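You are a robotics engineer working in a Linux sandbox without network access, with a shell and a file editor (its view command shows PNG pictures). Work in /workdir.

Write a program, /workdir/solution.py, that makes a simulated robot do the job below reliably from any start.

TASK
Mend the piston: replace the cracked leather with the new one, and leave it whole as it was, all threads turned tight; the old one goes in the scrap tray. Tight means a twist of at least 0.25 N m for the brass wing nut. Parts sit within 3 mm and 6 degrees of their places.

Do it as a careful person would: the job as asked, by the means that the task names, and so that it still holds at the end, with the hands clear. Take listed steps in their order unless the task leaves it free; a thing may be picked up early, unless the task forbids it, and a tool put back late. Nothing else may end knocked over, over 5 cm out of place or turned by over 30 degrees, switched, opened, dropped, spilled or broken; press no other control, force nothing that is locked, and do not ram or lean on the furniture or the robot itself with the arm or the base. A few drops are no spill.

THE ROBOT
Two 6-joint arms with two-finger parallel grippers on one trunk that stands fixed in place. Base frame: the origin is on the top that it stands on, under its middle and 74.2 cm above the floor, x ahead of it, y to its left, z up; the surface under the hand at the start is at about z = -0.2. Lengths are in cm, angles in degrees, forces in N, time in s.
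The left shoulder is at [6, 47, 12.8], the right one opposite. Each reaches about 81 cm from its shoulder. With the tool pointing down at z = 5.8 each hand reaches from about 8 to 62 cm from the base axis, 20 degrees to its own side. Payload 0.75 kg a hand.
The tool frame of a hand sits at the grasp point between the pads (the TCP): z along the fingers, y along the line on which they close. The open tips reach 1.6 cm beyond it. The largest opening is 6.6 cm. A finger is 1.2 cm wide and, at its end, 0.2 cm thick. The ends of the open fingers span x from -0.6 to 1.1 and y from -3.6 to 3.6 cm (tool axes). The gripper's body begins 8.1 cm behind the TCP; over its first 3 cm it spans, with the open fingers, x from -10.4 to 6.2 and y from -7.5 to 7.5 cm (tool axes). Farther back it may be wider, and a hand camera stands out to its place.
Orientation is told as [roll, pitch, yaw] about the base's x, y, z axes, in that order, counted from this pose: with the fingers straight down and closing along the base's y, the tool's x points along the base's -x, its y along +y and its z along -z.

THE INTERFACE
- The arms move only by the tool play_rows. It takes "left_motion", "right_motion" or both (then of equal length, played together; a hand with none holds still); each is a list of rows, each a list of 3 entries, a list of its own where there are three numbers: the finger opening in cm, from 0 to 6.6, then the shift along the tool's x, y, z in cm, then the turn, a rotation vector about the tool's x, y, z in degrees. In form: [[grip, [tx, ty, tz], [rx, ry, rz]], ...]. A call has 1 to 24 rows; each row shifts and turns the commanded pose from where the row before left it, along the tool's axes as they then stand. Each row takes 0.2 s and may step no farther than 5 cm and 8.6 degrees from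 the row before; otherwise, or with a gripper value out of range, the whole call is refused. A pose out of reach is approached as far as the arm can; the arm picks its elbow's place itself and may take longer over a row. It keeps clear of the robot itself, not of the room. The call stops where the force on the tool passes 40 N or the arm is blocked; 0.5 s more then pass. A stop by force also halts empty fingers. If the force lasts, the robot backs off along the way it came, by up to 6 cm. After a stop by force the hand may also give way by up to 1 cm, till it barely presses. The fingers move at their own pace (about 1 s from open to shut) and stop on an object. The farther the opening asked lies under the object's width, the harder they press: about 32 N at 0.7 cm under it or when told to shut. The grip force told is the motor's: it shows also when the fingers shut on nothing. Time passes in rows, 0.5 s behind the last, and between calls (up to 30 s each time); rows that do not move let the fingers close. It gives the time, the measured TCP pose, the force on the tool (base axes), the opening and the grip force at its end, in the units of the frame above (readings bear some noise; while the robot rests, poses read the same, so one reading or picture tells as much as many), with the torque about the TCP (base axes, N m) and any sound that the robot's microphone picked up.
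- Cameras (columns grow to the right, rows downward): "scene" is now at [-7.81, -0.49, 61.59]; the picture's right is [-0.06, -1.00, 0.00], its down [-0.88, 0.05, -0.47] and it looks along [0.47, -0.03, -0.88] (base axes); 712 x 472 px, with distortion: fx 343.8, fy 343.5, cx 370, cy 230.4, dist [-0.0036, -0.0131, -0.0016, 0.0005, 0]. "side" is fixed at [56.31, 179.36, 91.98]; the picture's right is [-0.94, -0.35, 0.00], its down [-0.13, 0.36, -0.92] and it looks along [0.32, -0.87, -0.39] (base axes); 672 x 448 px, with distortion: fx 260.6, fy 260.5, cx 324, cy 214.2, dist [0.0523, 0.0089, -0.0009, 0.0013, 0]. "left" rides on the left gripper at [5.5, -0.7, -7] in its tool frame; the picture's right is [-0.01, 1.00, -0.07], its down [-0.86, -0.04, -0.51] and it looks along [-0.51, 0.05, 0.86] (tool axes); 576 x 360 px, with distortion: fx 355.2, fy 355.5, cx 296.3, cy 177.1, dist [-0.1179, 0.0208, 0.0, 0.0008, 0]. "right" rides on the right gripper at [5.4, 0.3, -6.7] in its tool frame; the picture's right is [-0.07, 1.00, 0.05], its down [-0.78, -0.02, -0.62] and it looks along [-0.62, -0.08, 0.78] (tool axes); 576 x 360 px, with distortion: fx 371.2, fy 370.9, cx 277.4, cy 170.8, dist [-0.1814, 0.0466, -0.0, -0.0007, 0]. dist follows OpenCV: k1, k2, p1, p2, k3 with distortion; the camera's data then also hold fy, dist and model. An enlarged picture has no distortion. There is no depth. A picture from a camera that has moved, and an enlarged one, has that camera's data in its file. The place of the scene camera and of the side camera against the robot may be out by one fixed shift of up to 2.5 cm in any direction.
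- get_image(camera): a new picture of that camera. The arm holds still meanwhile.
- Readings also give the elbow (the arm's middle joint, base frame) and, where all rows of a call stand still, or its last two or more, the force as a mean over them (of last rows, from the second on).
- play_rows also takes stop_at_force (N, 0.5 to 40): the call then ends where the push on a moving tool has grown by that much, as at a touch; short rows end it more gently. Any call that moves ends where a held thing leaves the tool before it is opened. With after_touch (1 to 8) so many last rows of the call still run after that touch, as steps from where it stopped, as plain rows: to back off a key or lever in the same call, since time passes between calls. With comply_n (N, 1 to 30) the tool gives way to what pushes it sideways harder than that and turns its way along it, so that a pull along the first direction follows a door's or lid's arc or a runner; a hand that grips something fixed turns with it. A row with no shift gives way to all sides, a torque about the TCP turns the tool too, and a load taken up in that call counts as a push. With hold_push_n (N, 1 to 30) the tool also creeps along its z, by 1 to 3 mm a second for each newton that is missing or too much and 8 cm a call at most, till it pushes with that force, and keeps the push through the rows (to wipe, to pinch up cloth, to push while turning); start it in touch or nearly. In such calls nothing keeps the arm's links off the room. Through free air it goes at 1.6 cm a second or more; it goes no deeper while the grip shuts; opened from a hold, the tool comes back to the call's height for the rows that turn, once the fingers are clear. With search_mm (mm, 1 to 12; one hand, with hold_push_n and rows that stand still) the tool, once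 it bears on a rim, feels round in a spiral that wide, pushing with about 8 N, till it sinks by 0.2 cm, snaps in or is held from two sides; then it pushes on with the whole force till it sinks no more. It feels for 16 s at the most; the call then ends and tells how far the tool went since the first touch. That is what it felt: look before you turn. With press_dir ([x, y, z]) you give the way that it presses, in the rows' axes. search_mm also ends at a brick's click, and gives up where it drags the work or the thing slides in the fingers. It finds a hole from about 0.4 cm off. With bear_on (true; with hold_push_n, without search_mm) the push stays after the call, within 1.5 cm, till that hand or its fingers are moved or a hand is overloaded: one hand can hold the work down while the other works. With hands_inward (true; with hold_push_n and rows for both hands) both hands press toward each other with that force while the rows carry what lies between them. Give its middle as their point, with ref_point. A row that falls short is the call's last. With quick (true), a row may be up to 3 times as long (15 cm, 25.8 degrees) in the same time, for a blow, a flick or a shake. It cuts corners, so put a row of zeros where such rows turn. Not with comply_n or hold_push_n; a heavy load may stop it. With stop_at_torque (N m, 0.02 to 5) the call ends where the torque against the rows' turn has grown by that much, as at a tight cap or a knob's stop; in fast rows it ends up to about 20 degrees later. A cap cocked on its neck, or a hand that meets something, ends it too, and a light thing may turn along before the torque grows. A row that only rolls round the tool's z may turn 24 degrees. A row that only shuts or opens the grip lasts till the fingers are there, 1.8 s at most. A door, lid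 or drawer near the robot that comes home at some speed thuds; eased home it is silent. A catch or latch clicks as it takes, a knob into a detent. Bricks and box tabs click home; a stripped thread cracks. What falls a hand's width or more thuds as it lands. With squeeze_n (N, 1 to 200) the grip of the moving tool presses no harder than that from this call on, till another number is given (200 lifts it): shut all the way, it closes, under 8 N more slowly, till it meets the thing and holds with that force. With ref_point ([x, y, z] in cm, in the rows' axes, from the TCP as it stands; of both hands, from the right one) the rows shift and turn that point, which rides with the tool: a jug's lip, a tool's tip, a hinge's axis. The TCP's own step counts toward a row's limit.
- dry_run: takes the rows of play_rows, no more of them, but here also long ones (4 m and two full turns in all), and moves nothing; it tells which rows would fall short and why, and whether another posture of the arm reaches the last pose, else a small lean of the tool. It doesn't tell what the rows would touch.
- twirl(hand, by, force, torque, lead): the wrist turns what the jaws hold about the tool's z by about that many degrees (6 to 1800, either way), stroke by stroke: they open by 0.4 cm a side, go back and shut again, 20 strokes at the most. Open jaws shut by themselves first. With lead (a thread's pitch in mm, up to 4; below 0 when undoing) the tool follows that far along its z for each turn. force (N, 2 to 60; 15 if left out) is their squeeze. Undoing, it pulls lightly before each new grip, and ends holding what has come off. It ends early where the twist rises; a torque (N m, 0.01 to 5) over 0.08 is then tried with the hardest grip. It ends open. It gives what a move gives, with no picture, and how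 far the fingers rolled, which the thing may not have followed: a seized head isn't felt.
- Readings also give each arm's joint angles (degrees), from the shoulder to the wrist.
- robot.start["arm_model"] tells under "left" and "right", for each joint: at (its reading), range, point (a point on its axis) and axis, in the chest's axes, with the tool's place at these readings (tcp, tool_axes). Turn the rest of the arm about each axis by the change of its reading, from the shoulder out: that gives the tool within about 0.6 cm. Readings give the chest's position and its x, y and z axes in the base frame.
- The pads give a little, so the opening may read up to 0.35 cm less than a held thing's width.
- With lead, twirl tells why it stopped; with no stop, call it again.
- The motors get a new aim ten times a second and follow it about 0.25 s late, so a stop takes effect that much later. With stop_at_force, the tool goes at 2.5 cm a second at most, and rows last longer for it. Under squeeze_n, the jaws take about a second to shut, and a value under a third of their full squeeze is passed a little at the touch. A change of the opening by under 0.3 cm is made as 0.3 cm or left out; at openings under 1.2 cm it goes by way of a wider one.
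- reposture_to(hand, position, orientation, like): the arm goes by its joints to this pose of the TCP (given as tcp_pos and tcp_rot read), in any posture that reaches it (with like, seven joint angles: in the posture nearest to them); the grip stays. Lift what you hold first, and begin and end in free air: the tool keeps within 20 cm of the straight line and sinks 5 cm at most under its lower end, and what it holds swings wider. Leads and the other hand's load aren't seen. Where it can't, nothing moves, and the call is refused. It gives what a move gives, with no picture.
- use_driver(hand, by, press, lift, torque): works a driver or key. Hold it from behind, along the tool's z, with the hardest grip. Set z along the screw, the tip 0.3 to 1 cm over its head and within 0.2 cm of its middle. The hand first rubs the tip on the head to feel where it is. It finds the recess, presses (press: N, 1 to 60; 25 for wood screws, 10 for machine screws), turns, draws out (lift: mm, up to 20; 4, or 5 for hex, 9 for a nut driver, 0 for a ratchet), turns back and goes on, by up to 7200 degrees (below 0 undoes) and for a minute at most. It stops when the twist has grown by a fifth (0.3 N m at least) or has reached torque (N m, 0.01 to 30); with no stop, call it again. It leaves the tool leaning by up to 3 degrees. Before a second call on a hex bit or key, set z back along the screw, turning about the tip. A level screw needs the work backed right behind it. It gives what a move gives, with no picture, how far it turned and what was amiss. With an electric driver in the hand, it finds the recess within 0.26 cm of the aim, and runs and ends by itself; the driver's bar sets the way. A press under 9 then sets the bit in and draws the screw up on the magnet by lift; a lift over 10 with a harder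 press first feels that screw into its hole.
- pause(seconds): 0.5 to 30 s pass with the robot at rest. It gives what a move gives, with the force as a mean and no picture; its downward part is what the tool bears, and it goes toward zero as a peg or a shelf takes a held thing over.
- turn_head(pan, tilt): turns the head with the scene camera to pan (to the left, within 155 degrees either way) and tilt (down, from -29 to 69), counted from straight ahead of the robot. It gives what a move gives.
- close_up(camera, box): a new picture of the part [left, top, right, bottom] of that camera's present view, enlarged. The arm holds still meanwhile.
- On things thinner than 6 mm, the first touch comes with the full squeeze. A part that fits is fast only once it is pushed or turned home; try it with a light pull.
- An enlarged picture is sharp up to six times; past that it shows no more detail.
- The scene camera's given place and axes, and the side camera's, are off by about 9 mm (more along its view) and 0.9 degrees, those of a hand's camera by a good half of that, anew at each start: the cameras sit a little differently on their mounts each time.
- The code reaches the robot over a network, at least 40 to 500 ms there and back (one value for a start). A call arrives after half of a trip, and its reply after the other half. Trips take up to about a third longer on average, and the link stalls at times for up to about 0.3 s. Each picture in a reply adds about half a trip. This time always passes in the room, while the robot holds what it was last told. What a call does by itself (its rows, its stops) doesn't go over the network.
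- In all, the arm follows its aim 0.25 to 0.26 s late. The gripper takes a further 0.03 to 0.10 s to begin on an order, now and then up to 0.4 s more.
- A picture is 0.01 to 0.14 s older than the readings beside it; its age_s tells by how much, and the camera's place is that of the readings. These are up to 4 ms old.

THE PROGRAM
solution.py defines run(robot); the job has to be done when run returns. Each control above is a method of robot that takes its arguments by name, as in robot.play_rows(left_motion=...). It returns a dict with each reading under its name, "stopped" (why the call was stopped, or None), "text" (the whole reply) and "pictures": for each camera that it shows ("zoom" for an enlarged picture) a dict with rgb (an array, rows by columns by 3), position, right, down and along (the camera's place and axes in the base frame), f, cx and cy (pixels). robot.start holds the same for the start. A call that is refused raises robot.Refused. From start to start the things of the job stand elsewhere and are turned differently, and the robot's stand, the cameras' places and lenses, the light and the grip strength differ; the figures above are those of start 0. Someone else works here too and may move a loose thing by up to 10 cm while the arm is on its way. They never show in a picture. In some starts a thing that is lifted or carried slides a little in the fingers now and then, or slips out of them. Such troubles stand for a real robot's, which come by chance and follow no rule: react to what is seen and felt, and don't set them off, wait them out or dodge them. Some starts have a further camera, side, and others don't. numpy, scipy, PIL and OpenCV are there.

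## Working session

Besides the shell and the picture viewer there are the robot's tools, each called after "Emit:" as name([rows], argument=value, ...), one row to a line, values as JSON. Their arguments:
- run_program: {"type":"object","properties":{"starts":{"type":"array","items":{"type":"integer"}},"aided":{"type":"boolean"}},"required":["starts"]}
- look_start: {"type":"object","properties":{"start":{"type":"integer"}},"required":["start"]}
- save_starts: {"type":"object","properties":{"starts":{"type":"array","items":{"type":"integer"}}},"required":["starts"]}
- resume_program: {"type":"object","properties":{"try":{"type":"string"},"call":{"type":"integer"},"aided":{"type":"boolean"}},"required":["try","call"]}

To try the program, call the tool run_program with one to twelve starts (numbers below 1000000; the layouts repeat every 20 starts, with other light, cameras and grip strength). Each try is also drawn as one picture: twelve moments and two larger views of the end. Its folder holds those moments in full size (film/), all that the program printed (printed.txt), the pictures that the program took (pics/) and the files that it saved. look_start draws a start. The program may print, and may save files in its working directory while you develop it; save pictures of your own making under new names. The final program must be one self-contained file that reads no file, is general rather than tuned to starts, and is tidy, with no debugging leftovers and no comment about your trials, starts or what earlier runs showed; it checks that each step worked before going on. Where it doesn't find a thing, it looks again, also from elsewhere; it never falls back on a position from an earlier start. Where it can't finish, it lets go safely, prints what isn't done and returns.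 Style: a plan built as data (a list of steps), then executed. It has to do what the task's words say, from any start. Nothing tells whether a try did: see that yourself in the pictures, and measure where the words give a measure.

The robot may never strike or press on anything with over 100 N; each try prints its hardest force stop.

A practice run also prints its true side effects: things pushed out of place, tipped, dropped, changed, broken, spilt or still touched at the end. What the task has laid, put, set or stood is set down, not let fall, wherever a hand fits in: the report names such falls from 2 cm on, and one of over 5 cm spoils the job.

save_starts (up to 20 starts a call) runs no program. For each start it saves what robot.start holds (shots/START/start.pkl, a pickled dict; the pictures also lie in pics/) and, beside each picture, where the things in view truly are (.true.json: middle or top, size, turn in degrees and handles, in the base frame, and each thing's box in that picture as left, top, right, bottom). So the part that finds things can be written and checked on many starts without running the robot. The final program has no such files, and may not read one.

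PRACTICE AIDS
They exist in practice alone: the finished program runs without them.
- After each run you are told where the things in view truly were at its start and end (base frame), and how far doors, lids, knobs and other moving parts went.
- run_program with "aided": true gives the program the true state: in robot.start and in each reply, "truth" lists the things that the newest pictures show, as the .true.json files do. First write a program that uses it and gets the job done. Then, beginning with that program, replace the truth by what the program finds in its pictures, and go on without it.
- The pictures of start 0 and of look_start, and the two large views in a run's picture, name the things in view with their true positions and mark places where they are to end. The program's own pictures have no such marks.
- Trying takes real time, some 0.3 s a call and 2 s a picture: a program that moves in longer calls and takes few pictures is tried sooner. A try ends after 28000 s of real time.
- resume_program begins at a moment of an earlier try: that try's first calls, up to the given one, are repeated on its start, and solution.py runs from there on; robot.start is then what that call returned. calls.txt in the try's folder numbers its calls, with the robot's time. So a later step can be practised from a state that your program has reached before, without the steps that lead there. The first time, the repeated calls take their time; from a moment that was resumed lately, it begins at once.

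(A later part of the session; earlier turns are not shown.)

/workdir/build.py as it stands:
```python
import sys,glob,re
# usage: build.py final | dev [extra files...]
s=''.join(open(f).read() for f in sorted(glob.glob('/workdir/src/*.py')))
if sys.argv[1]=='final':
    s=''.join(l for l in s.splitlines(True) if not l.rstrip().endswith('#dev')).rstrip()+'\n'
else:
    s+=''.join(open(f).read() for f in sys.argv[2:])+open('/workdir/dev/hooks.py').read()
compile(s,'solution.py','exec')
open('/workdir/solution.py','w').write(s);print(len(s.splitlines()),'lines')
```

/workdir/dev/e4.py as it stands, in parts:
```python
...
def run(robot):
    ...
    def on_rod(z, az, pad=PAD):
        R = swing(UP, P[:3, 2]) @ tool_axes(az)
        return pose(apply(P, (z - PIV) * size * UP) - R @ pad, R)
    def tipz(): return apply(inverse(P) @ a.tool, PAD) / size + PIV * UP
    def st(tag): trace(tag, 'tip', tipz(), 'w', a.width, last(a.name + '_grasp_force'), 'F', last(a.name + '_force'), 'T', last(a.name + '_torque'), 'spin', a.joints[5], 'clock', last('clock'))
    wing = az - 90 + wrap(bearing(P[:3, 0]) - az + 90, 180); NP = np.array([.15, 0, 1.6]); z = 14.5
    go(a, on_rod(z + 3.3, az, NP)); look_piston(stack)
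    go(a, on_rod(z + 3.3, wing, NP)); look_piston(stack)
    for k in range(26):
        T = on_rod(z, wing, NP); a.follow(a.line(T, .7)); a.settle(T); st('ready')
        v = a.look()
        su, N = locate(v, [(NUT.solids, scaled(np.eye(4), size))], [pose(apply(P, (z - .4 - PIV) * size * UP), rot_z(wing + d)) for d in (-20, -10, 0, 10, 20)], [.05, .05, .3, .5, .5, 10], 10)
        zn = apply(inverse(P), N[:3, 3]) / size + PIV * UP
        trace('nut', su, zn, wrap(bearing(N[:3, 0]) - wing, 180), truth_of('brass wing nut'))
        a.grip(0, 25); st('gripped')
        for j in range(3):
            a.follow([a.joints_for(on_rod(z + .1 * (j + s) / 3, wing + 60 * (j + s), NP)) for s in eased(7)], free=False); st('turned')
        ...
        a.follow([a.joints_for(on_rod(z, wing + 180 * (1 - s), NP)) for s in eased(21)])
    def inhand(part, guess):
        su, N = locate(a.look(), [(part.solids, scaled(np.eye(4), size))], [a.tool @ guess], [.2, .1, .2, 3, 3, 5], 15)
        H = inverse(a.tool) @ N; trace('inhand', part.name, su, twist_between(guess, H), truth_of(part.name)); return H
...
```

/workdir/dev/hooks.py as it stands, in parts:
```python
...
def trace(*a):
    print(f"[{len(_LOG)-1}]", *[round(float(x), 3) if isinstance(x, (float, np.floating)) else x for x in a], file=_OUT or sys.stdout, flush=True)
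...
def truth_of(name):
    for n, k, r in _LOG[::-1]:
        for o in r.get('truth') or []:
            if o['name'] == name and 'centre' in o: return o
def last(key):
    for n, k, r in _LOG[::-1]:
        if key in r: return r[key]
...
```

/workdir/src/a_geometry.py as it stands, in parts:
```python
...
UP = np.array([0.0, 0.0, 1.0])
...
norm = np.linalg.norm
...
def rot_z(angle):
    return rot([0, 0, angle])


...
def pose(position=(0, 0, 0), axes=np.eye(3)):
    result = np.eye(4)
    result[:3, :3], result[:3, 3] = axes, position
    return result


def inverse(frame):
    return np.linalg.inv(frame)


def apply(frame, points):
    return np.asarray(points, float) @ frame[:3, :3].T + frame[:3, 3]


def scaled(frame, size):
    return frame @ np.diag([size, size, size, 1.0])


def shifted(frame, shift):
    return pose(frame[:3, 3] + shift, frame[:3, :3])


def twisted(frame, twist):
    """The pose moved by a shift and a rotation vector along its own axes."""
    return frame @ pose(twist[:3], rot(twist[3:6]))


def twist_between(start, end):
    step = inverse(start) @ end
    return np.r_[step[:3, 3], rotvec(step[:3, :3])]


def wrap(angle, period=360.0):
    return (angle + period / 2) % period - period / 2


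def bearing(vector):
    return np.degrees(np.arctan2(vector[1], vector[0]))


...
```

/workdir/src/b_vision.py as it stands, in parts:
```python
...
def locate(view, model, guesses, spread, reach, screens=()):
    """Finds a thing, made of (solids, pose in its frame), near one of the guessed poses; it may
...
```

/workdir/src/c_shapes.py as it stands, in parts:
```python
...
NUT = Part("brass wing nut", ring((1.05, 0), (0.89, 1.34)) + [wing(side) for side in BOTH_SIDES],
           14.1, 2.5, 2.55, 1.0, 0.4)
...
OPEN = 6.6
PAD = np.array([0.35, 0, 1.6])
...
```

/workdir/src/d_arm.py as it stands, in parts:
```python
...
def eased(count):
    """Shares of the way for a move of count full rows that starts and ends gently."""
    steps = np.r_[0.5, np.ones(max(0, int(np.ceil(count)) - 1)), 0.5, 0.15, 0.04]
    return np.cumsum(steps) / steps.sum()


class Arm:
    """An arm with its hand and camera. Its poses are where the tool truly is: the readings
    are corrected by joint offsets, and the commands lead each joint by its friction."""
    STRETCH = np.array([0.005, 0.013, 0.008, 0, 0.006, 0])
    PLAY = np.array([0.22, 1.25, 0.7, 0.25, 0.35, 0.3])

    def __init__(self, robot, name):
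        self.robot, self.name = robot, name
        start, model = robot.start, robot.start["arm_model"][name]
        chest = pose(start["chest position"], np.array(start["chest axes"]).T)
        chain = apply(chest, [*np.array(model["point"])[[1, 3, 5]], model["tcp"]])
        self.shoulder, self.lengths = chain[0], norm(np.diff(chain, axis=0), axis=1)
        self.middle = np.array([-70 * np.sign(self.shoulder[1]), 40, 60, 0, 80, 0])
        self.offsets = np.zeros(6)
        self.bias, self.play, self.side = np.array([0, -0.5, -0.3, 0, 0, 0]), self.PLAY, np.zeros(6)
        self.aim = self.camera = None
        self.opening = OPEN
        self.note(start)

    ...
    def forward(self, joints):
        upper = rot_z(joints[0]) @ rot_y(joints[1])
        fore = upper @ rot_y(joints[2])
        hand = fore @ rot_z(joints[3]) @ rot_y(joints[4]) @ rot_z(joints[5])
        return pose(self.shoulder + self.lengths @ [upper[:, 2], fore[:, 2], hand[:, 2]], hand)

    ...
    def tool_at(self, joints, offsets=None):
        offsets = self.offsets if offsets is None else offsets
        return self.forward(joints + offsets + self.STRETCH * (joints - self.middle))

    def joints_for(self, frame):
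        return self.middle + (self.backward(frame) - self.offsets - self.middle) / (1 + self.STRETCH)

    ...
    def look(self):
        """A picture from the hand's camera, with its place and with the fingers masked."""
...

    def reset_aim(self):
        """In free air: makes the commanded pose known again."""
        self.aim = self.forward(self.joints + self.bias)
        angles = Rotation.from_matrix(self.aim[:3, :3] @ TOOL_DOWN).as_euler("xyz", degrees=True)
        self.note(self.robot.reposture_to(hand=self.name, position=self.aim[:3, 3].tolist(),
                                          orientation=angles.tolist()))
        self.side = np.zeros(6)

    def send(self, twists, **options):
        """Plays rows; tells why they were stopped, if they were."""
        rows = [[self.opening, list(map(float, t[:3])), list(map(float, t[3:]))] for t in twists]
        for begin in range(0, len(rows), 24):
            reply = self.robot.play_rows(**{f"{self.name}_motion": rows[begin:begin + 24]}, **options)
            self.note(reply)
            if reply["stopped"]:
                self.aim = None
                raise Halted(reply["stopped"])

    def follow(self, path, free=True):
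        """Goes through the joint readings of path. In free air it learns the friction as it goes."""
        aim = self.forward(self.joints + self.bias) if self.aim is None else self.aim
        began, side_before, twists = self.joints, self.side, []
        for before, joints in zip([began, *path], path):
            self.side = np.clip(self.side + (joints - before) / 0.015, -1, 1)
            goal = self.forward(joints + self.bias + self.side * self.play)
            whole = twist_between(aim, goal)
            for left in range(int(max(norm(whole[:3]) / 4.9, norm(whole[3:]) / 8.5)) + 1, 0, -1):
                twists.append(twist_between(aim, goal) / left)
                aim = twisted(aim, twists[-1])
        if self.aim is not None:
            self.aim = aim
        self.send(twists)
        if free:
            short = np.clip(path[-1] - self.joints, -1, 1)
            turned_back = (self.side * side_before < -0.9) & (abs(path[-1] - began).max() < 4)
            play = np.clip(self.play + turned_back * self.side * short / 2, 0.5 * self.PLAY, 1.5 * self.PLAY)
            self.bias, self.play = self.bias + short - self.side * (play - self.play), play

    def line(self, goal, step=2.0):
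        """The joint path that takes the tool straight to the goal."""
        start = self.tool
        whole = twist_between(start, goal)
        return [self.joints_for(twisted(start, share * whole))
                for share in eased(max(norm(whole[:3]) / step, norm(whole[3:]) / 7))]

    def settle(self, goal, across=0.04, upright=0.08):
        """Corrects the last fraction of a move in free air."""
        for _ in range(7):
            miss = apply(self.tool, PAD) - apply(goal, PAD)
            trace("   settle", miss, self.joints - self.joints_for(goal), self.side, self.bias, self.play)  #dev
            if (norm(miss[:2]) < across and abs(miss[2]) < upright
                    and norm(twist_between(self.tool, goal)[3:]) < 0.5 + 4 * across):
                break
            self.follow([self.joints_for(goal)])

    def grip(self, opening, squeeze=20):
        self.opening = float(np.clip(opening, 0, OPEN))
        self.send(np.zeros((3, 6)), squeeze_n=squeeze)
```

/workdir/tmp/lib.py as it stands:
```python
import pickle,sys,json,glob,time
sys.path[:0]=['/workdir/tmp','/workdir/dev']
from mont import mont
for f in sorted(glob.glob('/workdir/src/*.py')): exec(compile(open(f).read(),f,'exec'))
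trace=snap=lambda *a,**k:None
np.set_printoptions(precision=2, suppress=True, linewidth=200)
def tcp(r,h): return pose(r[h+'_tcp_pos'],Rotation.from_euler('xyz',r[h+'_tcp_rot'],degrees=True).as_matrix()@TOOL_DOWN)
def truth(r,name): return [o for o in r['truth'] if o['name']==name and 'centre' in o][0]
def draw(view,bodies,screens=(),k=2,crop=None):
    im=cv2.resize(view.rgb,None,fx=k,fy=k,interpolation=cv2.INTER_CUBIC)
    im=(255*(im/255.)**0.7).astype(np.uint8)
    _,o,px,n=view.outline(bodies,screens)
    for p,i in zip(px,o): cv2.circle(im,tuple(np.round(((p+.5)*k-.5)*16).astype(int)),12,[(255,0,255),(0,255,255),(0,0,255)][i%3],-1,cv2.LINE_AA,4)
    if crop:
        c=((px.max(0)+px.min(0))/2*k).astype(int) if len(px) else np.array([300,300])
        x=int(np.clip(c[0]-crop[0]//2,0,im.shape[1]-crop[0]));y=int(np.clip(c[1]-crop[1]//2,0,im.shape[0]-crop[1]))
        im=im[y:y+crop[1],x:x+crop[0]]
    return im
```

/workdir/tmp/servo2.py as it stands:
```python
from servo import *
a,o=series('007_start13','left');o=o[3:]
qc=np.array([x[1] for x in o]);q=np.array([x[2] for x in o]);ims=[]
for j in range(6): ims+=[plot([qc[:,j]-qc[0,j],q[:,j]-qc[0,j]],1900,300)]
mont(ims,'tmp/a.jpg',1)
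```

View /workdir/tmp/a.jpg

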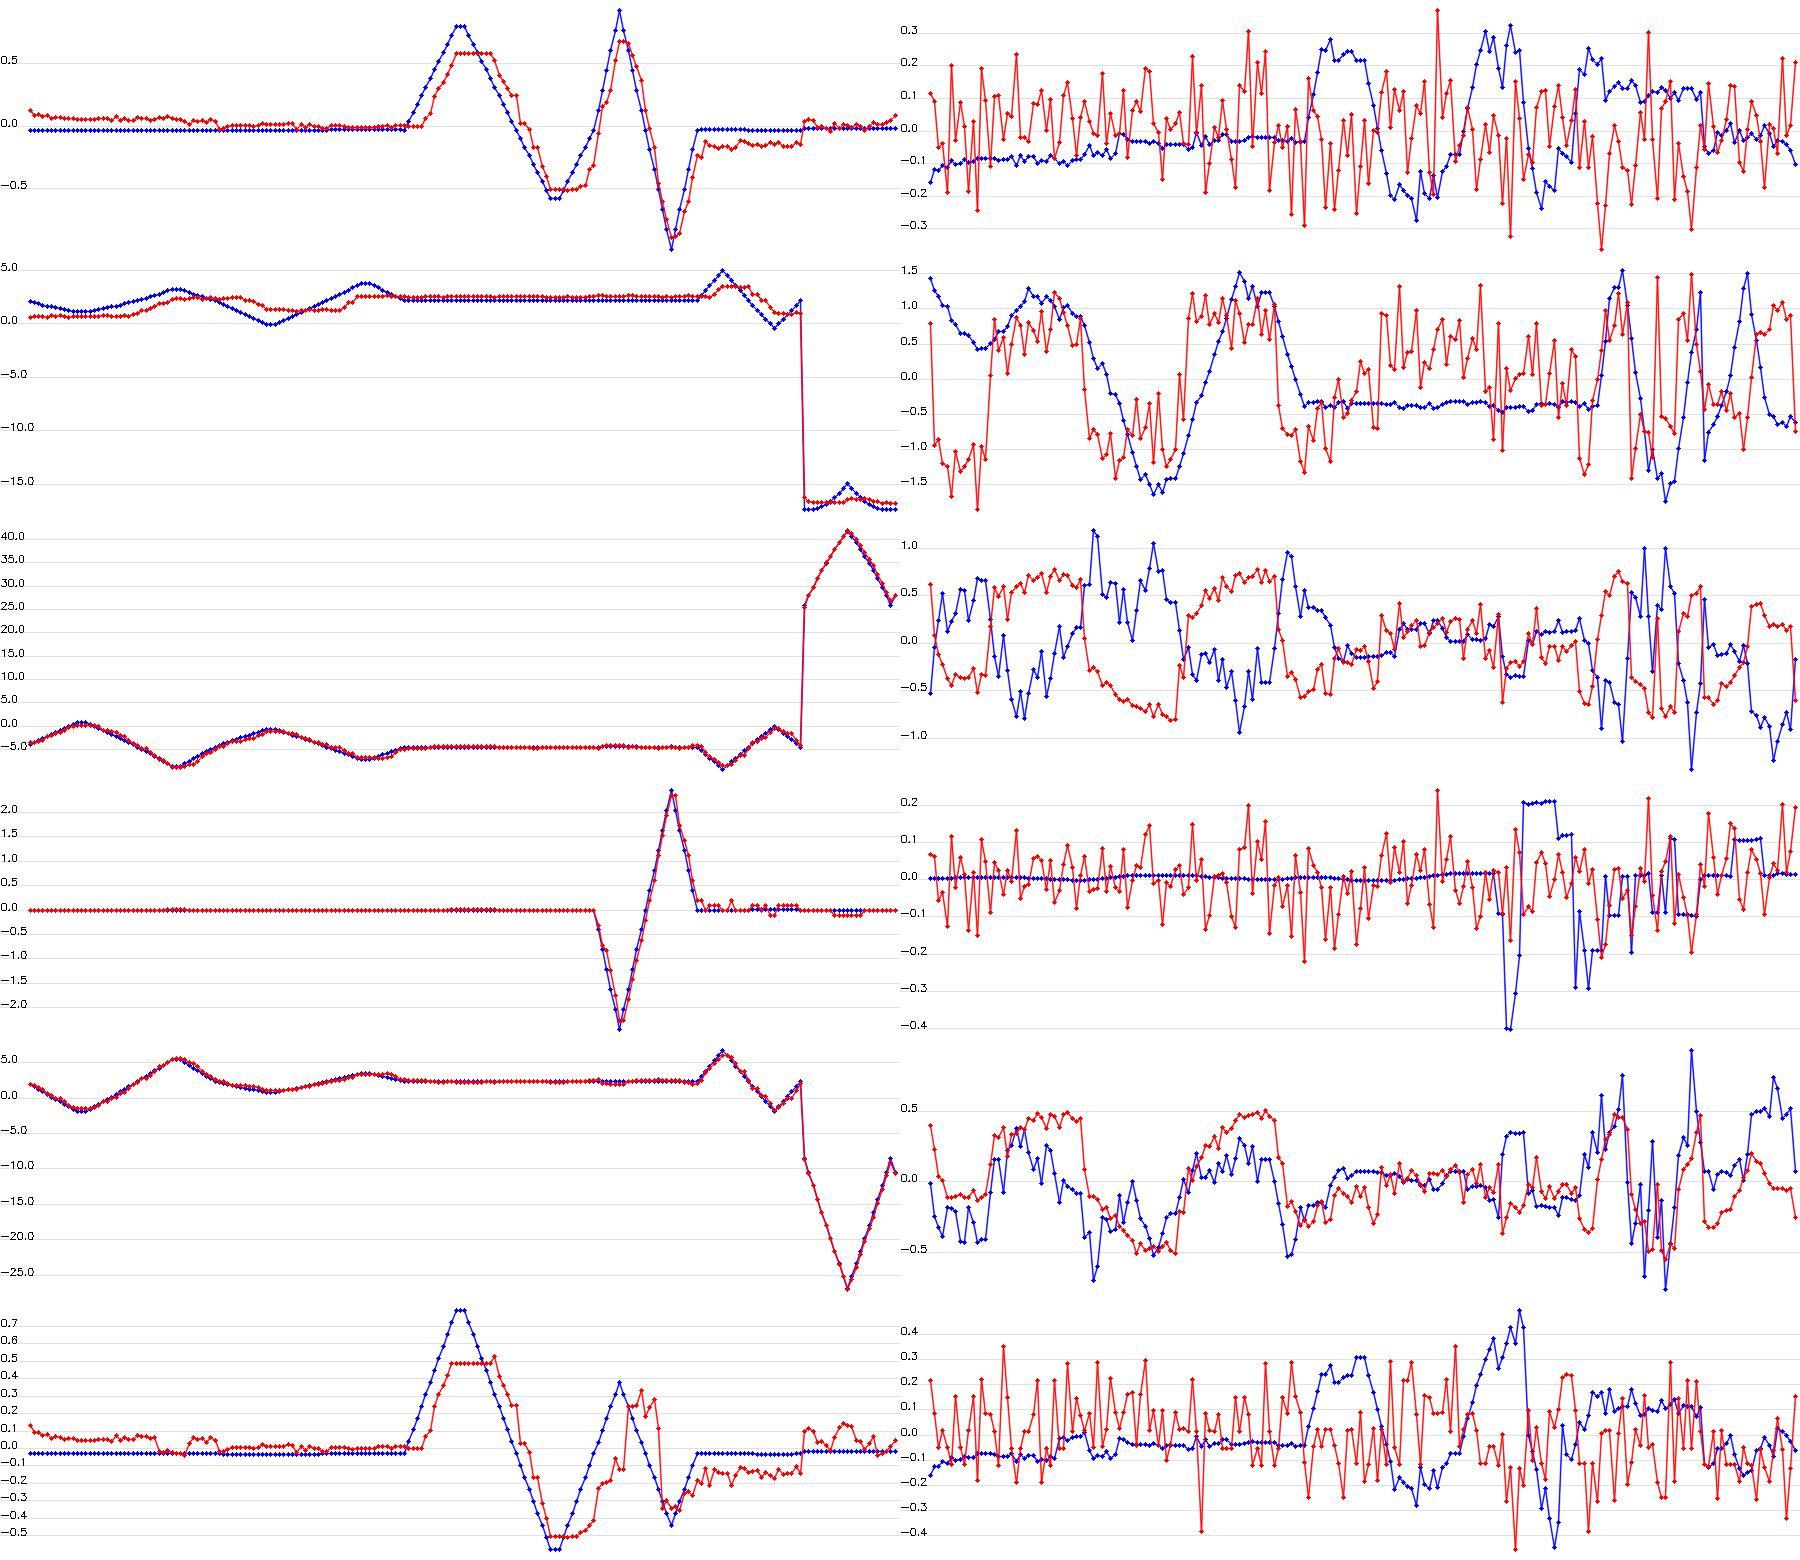

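```bash
cd /workdir && rm tmp/a.jpg; sed -i "s/        rows=\[\]/        rows=[]\n        if 'refused' in rep: continue/" tmp/servo.py && sed -i 's/1900,300/1600,210/' tmp/servo2.py && python tmp/servo2.py
```

```text
(no output)
```

View /workdir/tmp/a.jpg

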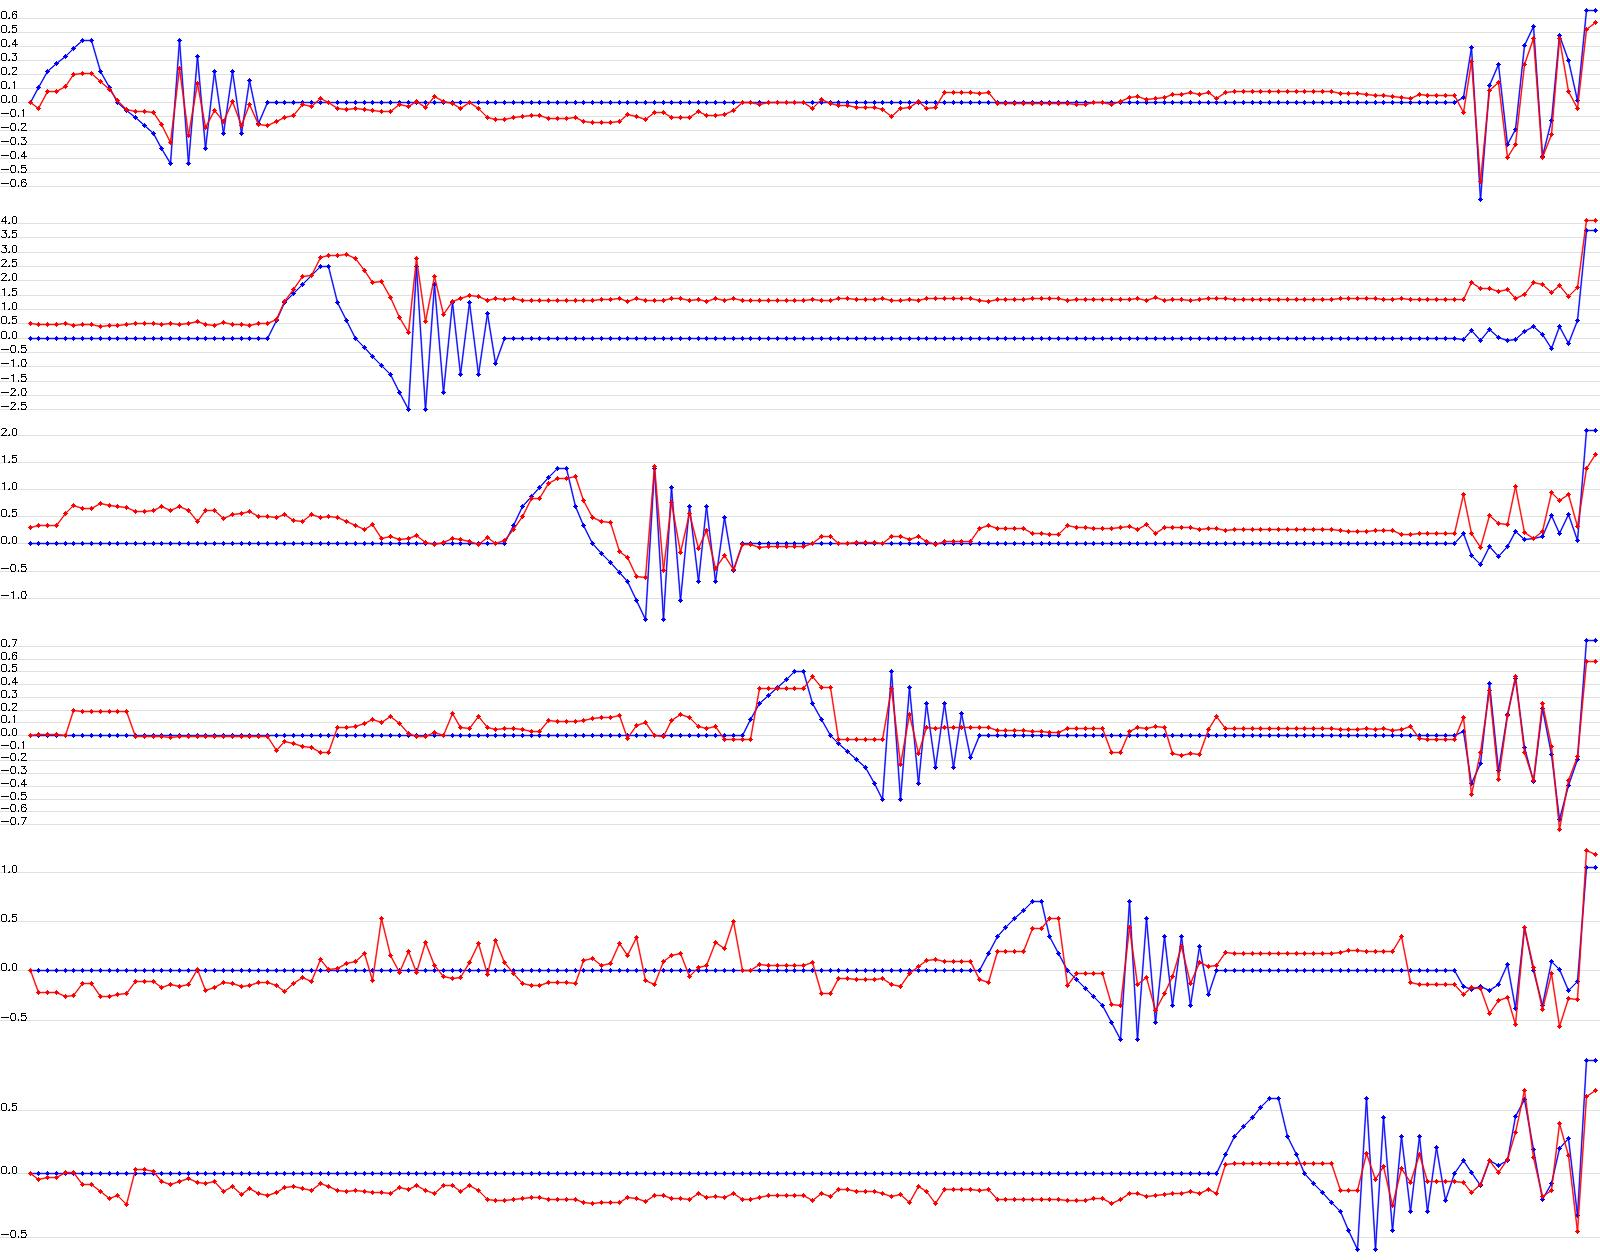

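```bash
cd /workdir && python - <<'E'
p='/workdir/src/d_arm.py';s=open(p).read()
s=s.replace("""    PLAY = np.array([0.22, 1.25, 0.7, 0.25, 0.35, 0.3])
""","""    # A joint's lead, by term: constant, reach, direction, direction times reach.
    LEAD = np.array([[0, 0, 0.15, 0], [0, -1.25, 0.5, 0.65], [-0.4, 0, 0.45, 0],
                     [0, 0, 0.15, 0], [0, 0, 0.2, 0], [0, 0, 0.3, 0]])
    SCATTER = np.array([0.06, 0.12, 0.18, 0.1, 0.15, 0.12])
""")
s=s.replace("""        self.bias, self.play, self.side = np.array([0, -0.5, -0.3, 0, 0, 0]), self.PLAY, np.zeros(6)
""","""        self.lead = self.LEAD.copy()
        self.lead_doubt = np.array([np.eye(4) * doubt ** 2 for doubt in (0.04, 0.15, 0.12, 0.05, 0.06, 0.05)])
""")
s=s.replace("self.aim = self.forward(self.joints + self.bias)","self.aim = self.command(self.joints, np.zeros(6))")
s=s.replace("""orientation=angles.tolist()))
        self.side = np.zeros(6)
""","""orientation=angles.tolist()))
""")
s=s.replace("                self.aim = None\n","                self.aim = self.forward(self.joints)\n")
s=s.replace('''    def reset_aim(self):''','''    def lead_terms(self, joints, direction):
        reach = self.lengths[:2] @ np.sin(np.radians([joints[1], joints[1] + joints[2]])) / 45
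        return np.stack([np.ones(6), np.full(6, reach), direction, direction * reach], 1)

    def command(self, joints, direction):
        return self.forward(joints + (self.lead * self.lead_terms(joints, direction)).sum(1))

    def learn(self, wanted, direction):
        """Refines the lead of the joints that moved from how far they fell short (a Kalman step)."""
        terms = self.lead_terms(wanted, direction)
        for j in np.flatnonzero(direction):
            doubt = self.lead_doubt[j] + np.eye(4) * (0.1 * self.SCATTER[j]) ** 2
            gain = doubt @ terms[j] / (terms[j] @ doubt @ terms[j] + self.SCATTER[j] ** 2)
            self.lead[j] += gain * np.clip(wanted[j] - self.joints[j], -0.8, 0.8)
            self.lead_doubt[j] = doubt - np.outer(gain, terms[j] @ doubt)

    def reset_aim(self):''')
a=s.index("    def follow(");b=s.index("    def line(")
s=s[:a]+'''    def follow(self, path, free=True, **options):
        """Goes through the joint readings of path; free tells that it ends in free air."""
        path, twists = [self.joints, *path], []
        for before, joints in zip(path, path[1:]):
            goal = self.command(joints, np.clip((joints - before) / 0.02, -1, 1))
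            whole = twist_between(self.aim, goal)
            for left in range(int(max(norm(whole[:3]) / 4.9, norm(whole[3:]) / 8.5)) + 1, 0, -1):
                twists.append(twist_between(self.aim, goal) / left)
                self.aim = twisted(self.aim, twists[-1])
        self.send(twists, **options)
        if free:
            last_stretch = path[-1] - path[-5:][0]
            self.learn(path[-1], np.sign(last_stretch) * (abs(last_stretch) > 0.08))

'''+s[b:]
a=s.index("    def settle(");b=s.index("    def grip(")
s=s[:a]+'''    def settle(self, goal, across=0.08, upright=0.12):
        """Corrects the last fraction of a move in free air. Each joint that moves adds
        its scatter, so only those move that are worth it."""
        def miss(joints):
            tool = self.tool_at(joints)
            return (np.r_[apply(tool, PAD) - apply(goal, PAD), twist_between(goal, tool)[3:]]
                    / [across, across, upright, 0.8, 0.8, 1.5])

        for _ in range(12):
            now = miss(self.joints)
            if max(norm(now[:2]), *abs(now[2:])) < 1:
                break
            slopes = np.array([miss(self.joints + nudge) - now for nudge in np.eye(6)]).T
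            choices = []
            for chosen in np.array(list(product((0, 1), repeat=6)))[1:]:
                change = chosen * np.linalg.lstsq(slopes * chosen, -now, rcond=1e-6)[0]
                choices.append((norm(now + slopes @ change) ** 2 + norm(slopes * chosen * self.SCATTER) ** 2 / 2, change))
            self.follow([self.joints + np.clip(min(choices, key=first)[1], -3, 3)])
        trace("   settle", _, miss(self.joints))  #dev

'''+s[b:]
open(p,'w').write(s)
p='/workdir/dev/e4.py';s=open(p).read()
a=s.index("    for k in range(26):");b=s.index("    def inhand")
s=s[:a]+'''    wing += 22.5
    def turned(T, ang, rise): return P @ pose(rise * UP, rot_z(ang)) @ inverse(P) @ T
    for k in range(26):
        T = on_rod(z, wing, NP); a.follow(a.line(T, .7)); a.settle(T, .12); st('ready')
        v = a.look()
        su, N = locate(v, [(NUT.solids, scaled(np.eye(4), size))], [pose(apply(P, (z - .4 - PIV) * size * UP), rot_z(wing - 22 + d)) for d in (-20, -10, 0, 10, 20)], [.05, .05, .3, .5, .5, 10], 10)
        zn = apply(inverse(P), N[:3, 3]) / size + PIV * UP
        trace('nut', su, zn, wrap(bearing(N[:3, 0]) - wing, 180), truth_of('brass wing nut')['foot_top_z'])
        a.grip(0, 30); st('gripped'); T = a.tool
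        a.follow([a.joints_for(turned(T, 180 * s, .1 * s)) for s in eased(21)], free=False); st('turned')
        z1 = tipz()[2]
        a.follow(a.line(shifted(a.tool, .35 * UP), .2), free=False); st('pulled')
        if tipz()[2] > z1 + .2 and last(a.name + '_force')[2] > -8:
            a.follow(a.line(shifted(a.tool, .35 * UP), .2), free=False); st('pulled2')
            if tipz()[2] > z1 + .55: break
        a.follow([a.joints], free=False); st('relaxed')
        a.grip(OPEN)
        z = zn[2] + .45
        a.follow([a.joints_for(on_rod(z, wing + 180 * (1 - s), NP)) for s in eased(21)])
'''+s[b:]
s+="    trace(a.lead)\n"
open(p,'w').write(s)
E
python build.py dev dev/e4.py
```

```text
826 lines
```

Emit:
run_program(starts=[13], aided=true)

```text
start 13: the program ran to its end; ended at 292 s after 179 calls; force stops 0; side effects: the hand isn't clear of pp nut; picture: runs/008_start13/film.png
truly, at the start (base frame, cm): new leather middle [23.3, 0.2, 0.5], turned -141.0 degrees; brass follower middle [18.8, 8.3, 8.9], turned -85.0 degrees; red rubber valve middle [18.8, 8.3, 10.8], turned -85.0 degrees; steel valve guard middle [18.8, 8.3, 12.2], turned -85.0 degrees; white spacer middle [18.8, 8.3, 13.5], turned -85.0 degrees; brass wing nut middle [18.8, 8.3, 15.3], turned -85.0 degrees; cracked leather middle [18.8, 8.3, 8.1], turned -85.0 degrees; scrap tray top [22.8, -12.8, 0.1], turned -95.0 degrees; scrap tray middle [22.8, -12.8, 1.1], turned -95.0 degrees; piston leaflet middle [47.0, -0.1, 13.5], turned -72.0 degrees
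truly, at the end (base frame, cm): new leather middle [23.3, 0.2, 0.5], turned -141.0 degrees; brass follower middle [18.8, 8.3, 8.9], turned -85.0 degrees; red rubber valve middle [18.8, 8.3, 10.8], turned -85.0 degrees; steel valve guard middle [18.8, 8.3, 12.2], turned -85.0 degrees; white spacer middle [18.8, 8.3, 13.5], turned -85.0 degrees; brass wing nut middle [18.8, 8.3, 15.8], turned 26.0 degrees; cracked leather middle [18.8, 8.3, 8.1], turned -85.0 degrees; scrap tray top [22.8, -12.8, 0.1], turned -95.0 degrees; scrap tray middle [22.8, -12.8, 1.1], turned -95.0 degrees; piston leaflet middle [47.0, -0.1, 13.5], turned -72.0 degrees
Traceback (most recent call last):
  File "solution.py", line 822, in run
    try: _run(Recorder(robot))
         ~~~~^^^^^^^^^^^^^^^^^
  File "solution.py", line 745, in run
    a.follow(a.line(shifted(a.tool, .35 * UP), .2), free=False); st('pulled2')
    ~~~~~~~~^^^^^^^^^^^^^^^^^^^^^^^^^^^^^^^^^^^^^^^^^^^^^^^^^^^
  File "solution.py", line 655, in follow
    self.send(twists, **options)
    ~~~~~~~~~^^^^^^^^^^^^^^^^^^^
  File "solution.py", line 644, in send
    raise Halted(reply["stopped"])
<run_path>.Halted: stopped in row 5 (left hand): the held thing left the tool; the commanded pose is now the measured one
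```

```bash
cd /workdir; R=$(ls runs | tail -1); grep settle runs/$R/out.txt | awk '{printf "%s ",$3}'; echo; grep -v -e settle -e ready -e gripped runs/$R/out.txt | sed -n '8,$p' | sed "s/ spin.*//; s/'name': //; s/'size.*'yaw'//; s/  */ /g" | cut -c1-190
```

```text
0 11 11 11 11 11 11 11 
[18] nut 0.498 [-0.01 -0.04 14.1 ] -23.107 [14.0, 16.6]
[20] NOTE play_rows {'left hand out of reach, approached as far as the arm can': 'row 23 (row 23: joint 6 at its end (1 is at the shoulder); short by 0.2 cm and 7.0 degrees)'}
[21] turned tip [ 0.42 0.04 14.48] w 1.89 30.5 F [0.1, -7.2, 0.7] T [0.19, -0.21, -0.1]
[22] pulled tip [ 0.42 -0.04 14.49] w 1.91 30.1 F [-0.2, -6.1, -14.5] T [-0.24, -0.18, 0.03]
[23] relaxed tip [ 0.41 -0.12 14.5 ] w 1.91 30.0 F [-1.0, -6.5, -7.1] T [-0.04, -0.33, 0.04]
[40] nut 0.277 [ 0.1 0.06 14.21] -46.111 [14.1, 16.6]
[43] turned tip [ 0. -0.27 14.39] w 1.91 30.6 F [-1.5, -5.8, -0.3] T [0.05, -0.09, -0.07]
[44] pulled tip [-0.05 -0.27 14.42] w 1.91 30.0 F [0.7, -7.4, -12.3] T [0.06, -0.12, 0.13]
[45] relaxed tip [-0.09 -0.24 14.42] w 1.91 30.0 F [0.5, -9.4, -6.7] T [0.3, -0.23, 0.08]
[63] nut 0.204 [ 0.04 0.11 14.26] -25.3 [14.1, 16.7]
[66] turned tip [ 0.09 -0.07 14.53] w 2.0 29.9 F [-0.8, -7.0, 3.6] T [-0.18, -0.03, -0.05]
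[67] pulled tip [ 0.09 -0.06 14.54] w 2.0 29.4 F [0.7, -3.5, -12.4] T [0.23, 0.1, 0.07]
[68] relaxed tip [ 0.06 -0.07 14.56] w 2.0 29.9 F [0.6, -2.8, 0.0] T [0.33, 0.06, 0.07]
[86] nut 0.226 [-0.04 0.11 14.36] 10.612 [14.2, 16.8]
[89] turned tip [ 0.26 -0.21 14.54] w 4.76 28.2 F [1.8, -7.1, -0.7] T [-0.37, -0.09, -0.1]
[90] pulled tip [ 0.23 -0.24 14.53] w 4.76 27.7 F [1.7, -5.0, -11.7] T [0.01, -0.08, 0.04]
[91] relaxed tip [ 0.2 -0.27 14.52] w 4.76 27.7 F [2.5, -7.8, -2.0] T [0.3, 0.14, 0.09]
[108] nut 0.514 [-0.01 0.05 14.35] -2.41 [14.3, 16.8]
[111] turned tip [ 0.18 -0.05 14.81] w 1.93 30.1 F [0.9, -1.8, -0.2] T [-0.14, 0.0, -0.06]
[112] pulled tip [ 0.15 -0.06 14.82] w 1.91 29.4 F [0.1, -2.1, -6.9] T [-0.11, -0.08, 0.09]
[113] relaxed tip [ 0.15 -0.08 14.81] w 1.91 30.2 F [2.7, -4.4, -0.5] T [0.16, 0.07, 0.08]
[130] nut 0.481 [ 0.01 -0.02 14.34] -37.263 [14.3, 16.9]
[133] turned tip [ 0.49 -0. 14.67] w 1.89 29.8 F [1.6, -7.2, 4.0] T [0.07, 0.02, -0.07]
[134] pulled tip [ 0.49 -0.05 14.67] w 1.89 29.9 F [0.5, -1.5, -3.8] T [-0.14, 0.12, -0.03]
[135] relaxed tip [ 0.47 -0.11 14.67] w 1.89 30.5 F [-0.5, -2.9, 1.8] T [0.03, 0.1, 0.03]
[152] nut 0.28 [ 0.01 -0.05 14.48] -38.062 [14.4, 16.9]
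[154] NOTE play_rows {'left hand out of reach, approached as far as the arm can': 'row 24 (row 24: joint 6 at its end (1 is at the shoulder); short by 0.2 cm and 7.0 degrees)'}
[155] turned tip [ 0.35 0.03 14.86] w 2.0 30.0 F [0.2, -8.5, 1.6] T [-0.08, -0.31, -0.05]
[156] pulled tip [ 0.18 -0.02 14.89] w 1.91 29.6 F [-0.1, -4.6, -14.7] T [-0.17, -0.09, 0.03]
[157] relaxed tip [ 0.16 -0.07 14.91] w 1.91 30.1 F [1.1, -11.4, -12.5] T [0.0, -0.05, 0.06]
[174] nut 0.247 [ 0.03 0.08 14.62] -35.718 [14.5, 17.0]
[177] turned tip [ 0.04 -0.01 15.2 ] w 1.91 30.0 F [2.2, -12.3, 4.0] T [-0.34, 0.1, 0.0]
[178] pulled tip [ 0.05 0.01 15.66] w 1.91 29.9 F [0.3, -4.1, -6.0] T [0.0, 0.12, 0.09]
[179] STOPPED play_rows stopped in row 5 (left hand): the held thing left the tool; the commanded pose is now the measured one
[179] Traceback (most recent call last):
 File "solution.py", line 822, in run
 try: _run(Recorder(robot))
 ~~~~^^^^^^^^^^^^^^^^^
 File "solution.py", line 745, in run
 a.follow(a.line(shifted(a.tool, .35 * UP), .2), free=False); st('pulled2')
 ~~~~~~~~^^^^^^^^^^^^^^^^^^^^^^^^^^^^^^^^^^^^^^^^^^^^^^^^^^^
 File "solution.py", line 655, in follow
 self.send(twists, **options)
 ~~~~~~~~~^^^^^^^^^^^^^^^^^^^
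 File "solution.py", line 644, in send
 raise Halted(reply["stopped"])
<run_path>.Halted: stopped in row 5 (left hand): the held thing left the tool; the commanded pose is now the measured one

[179] END calls 180 pics 19 clock 291.7 cpu 5.424
```

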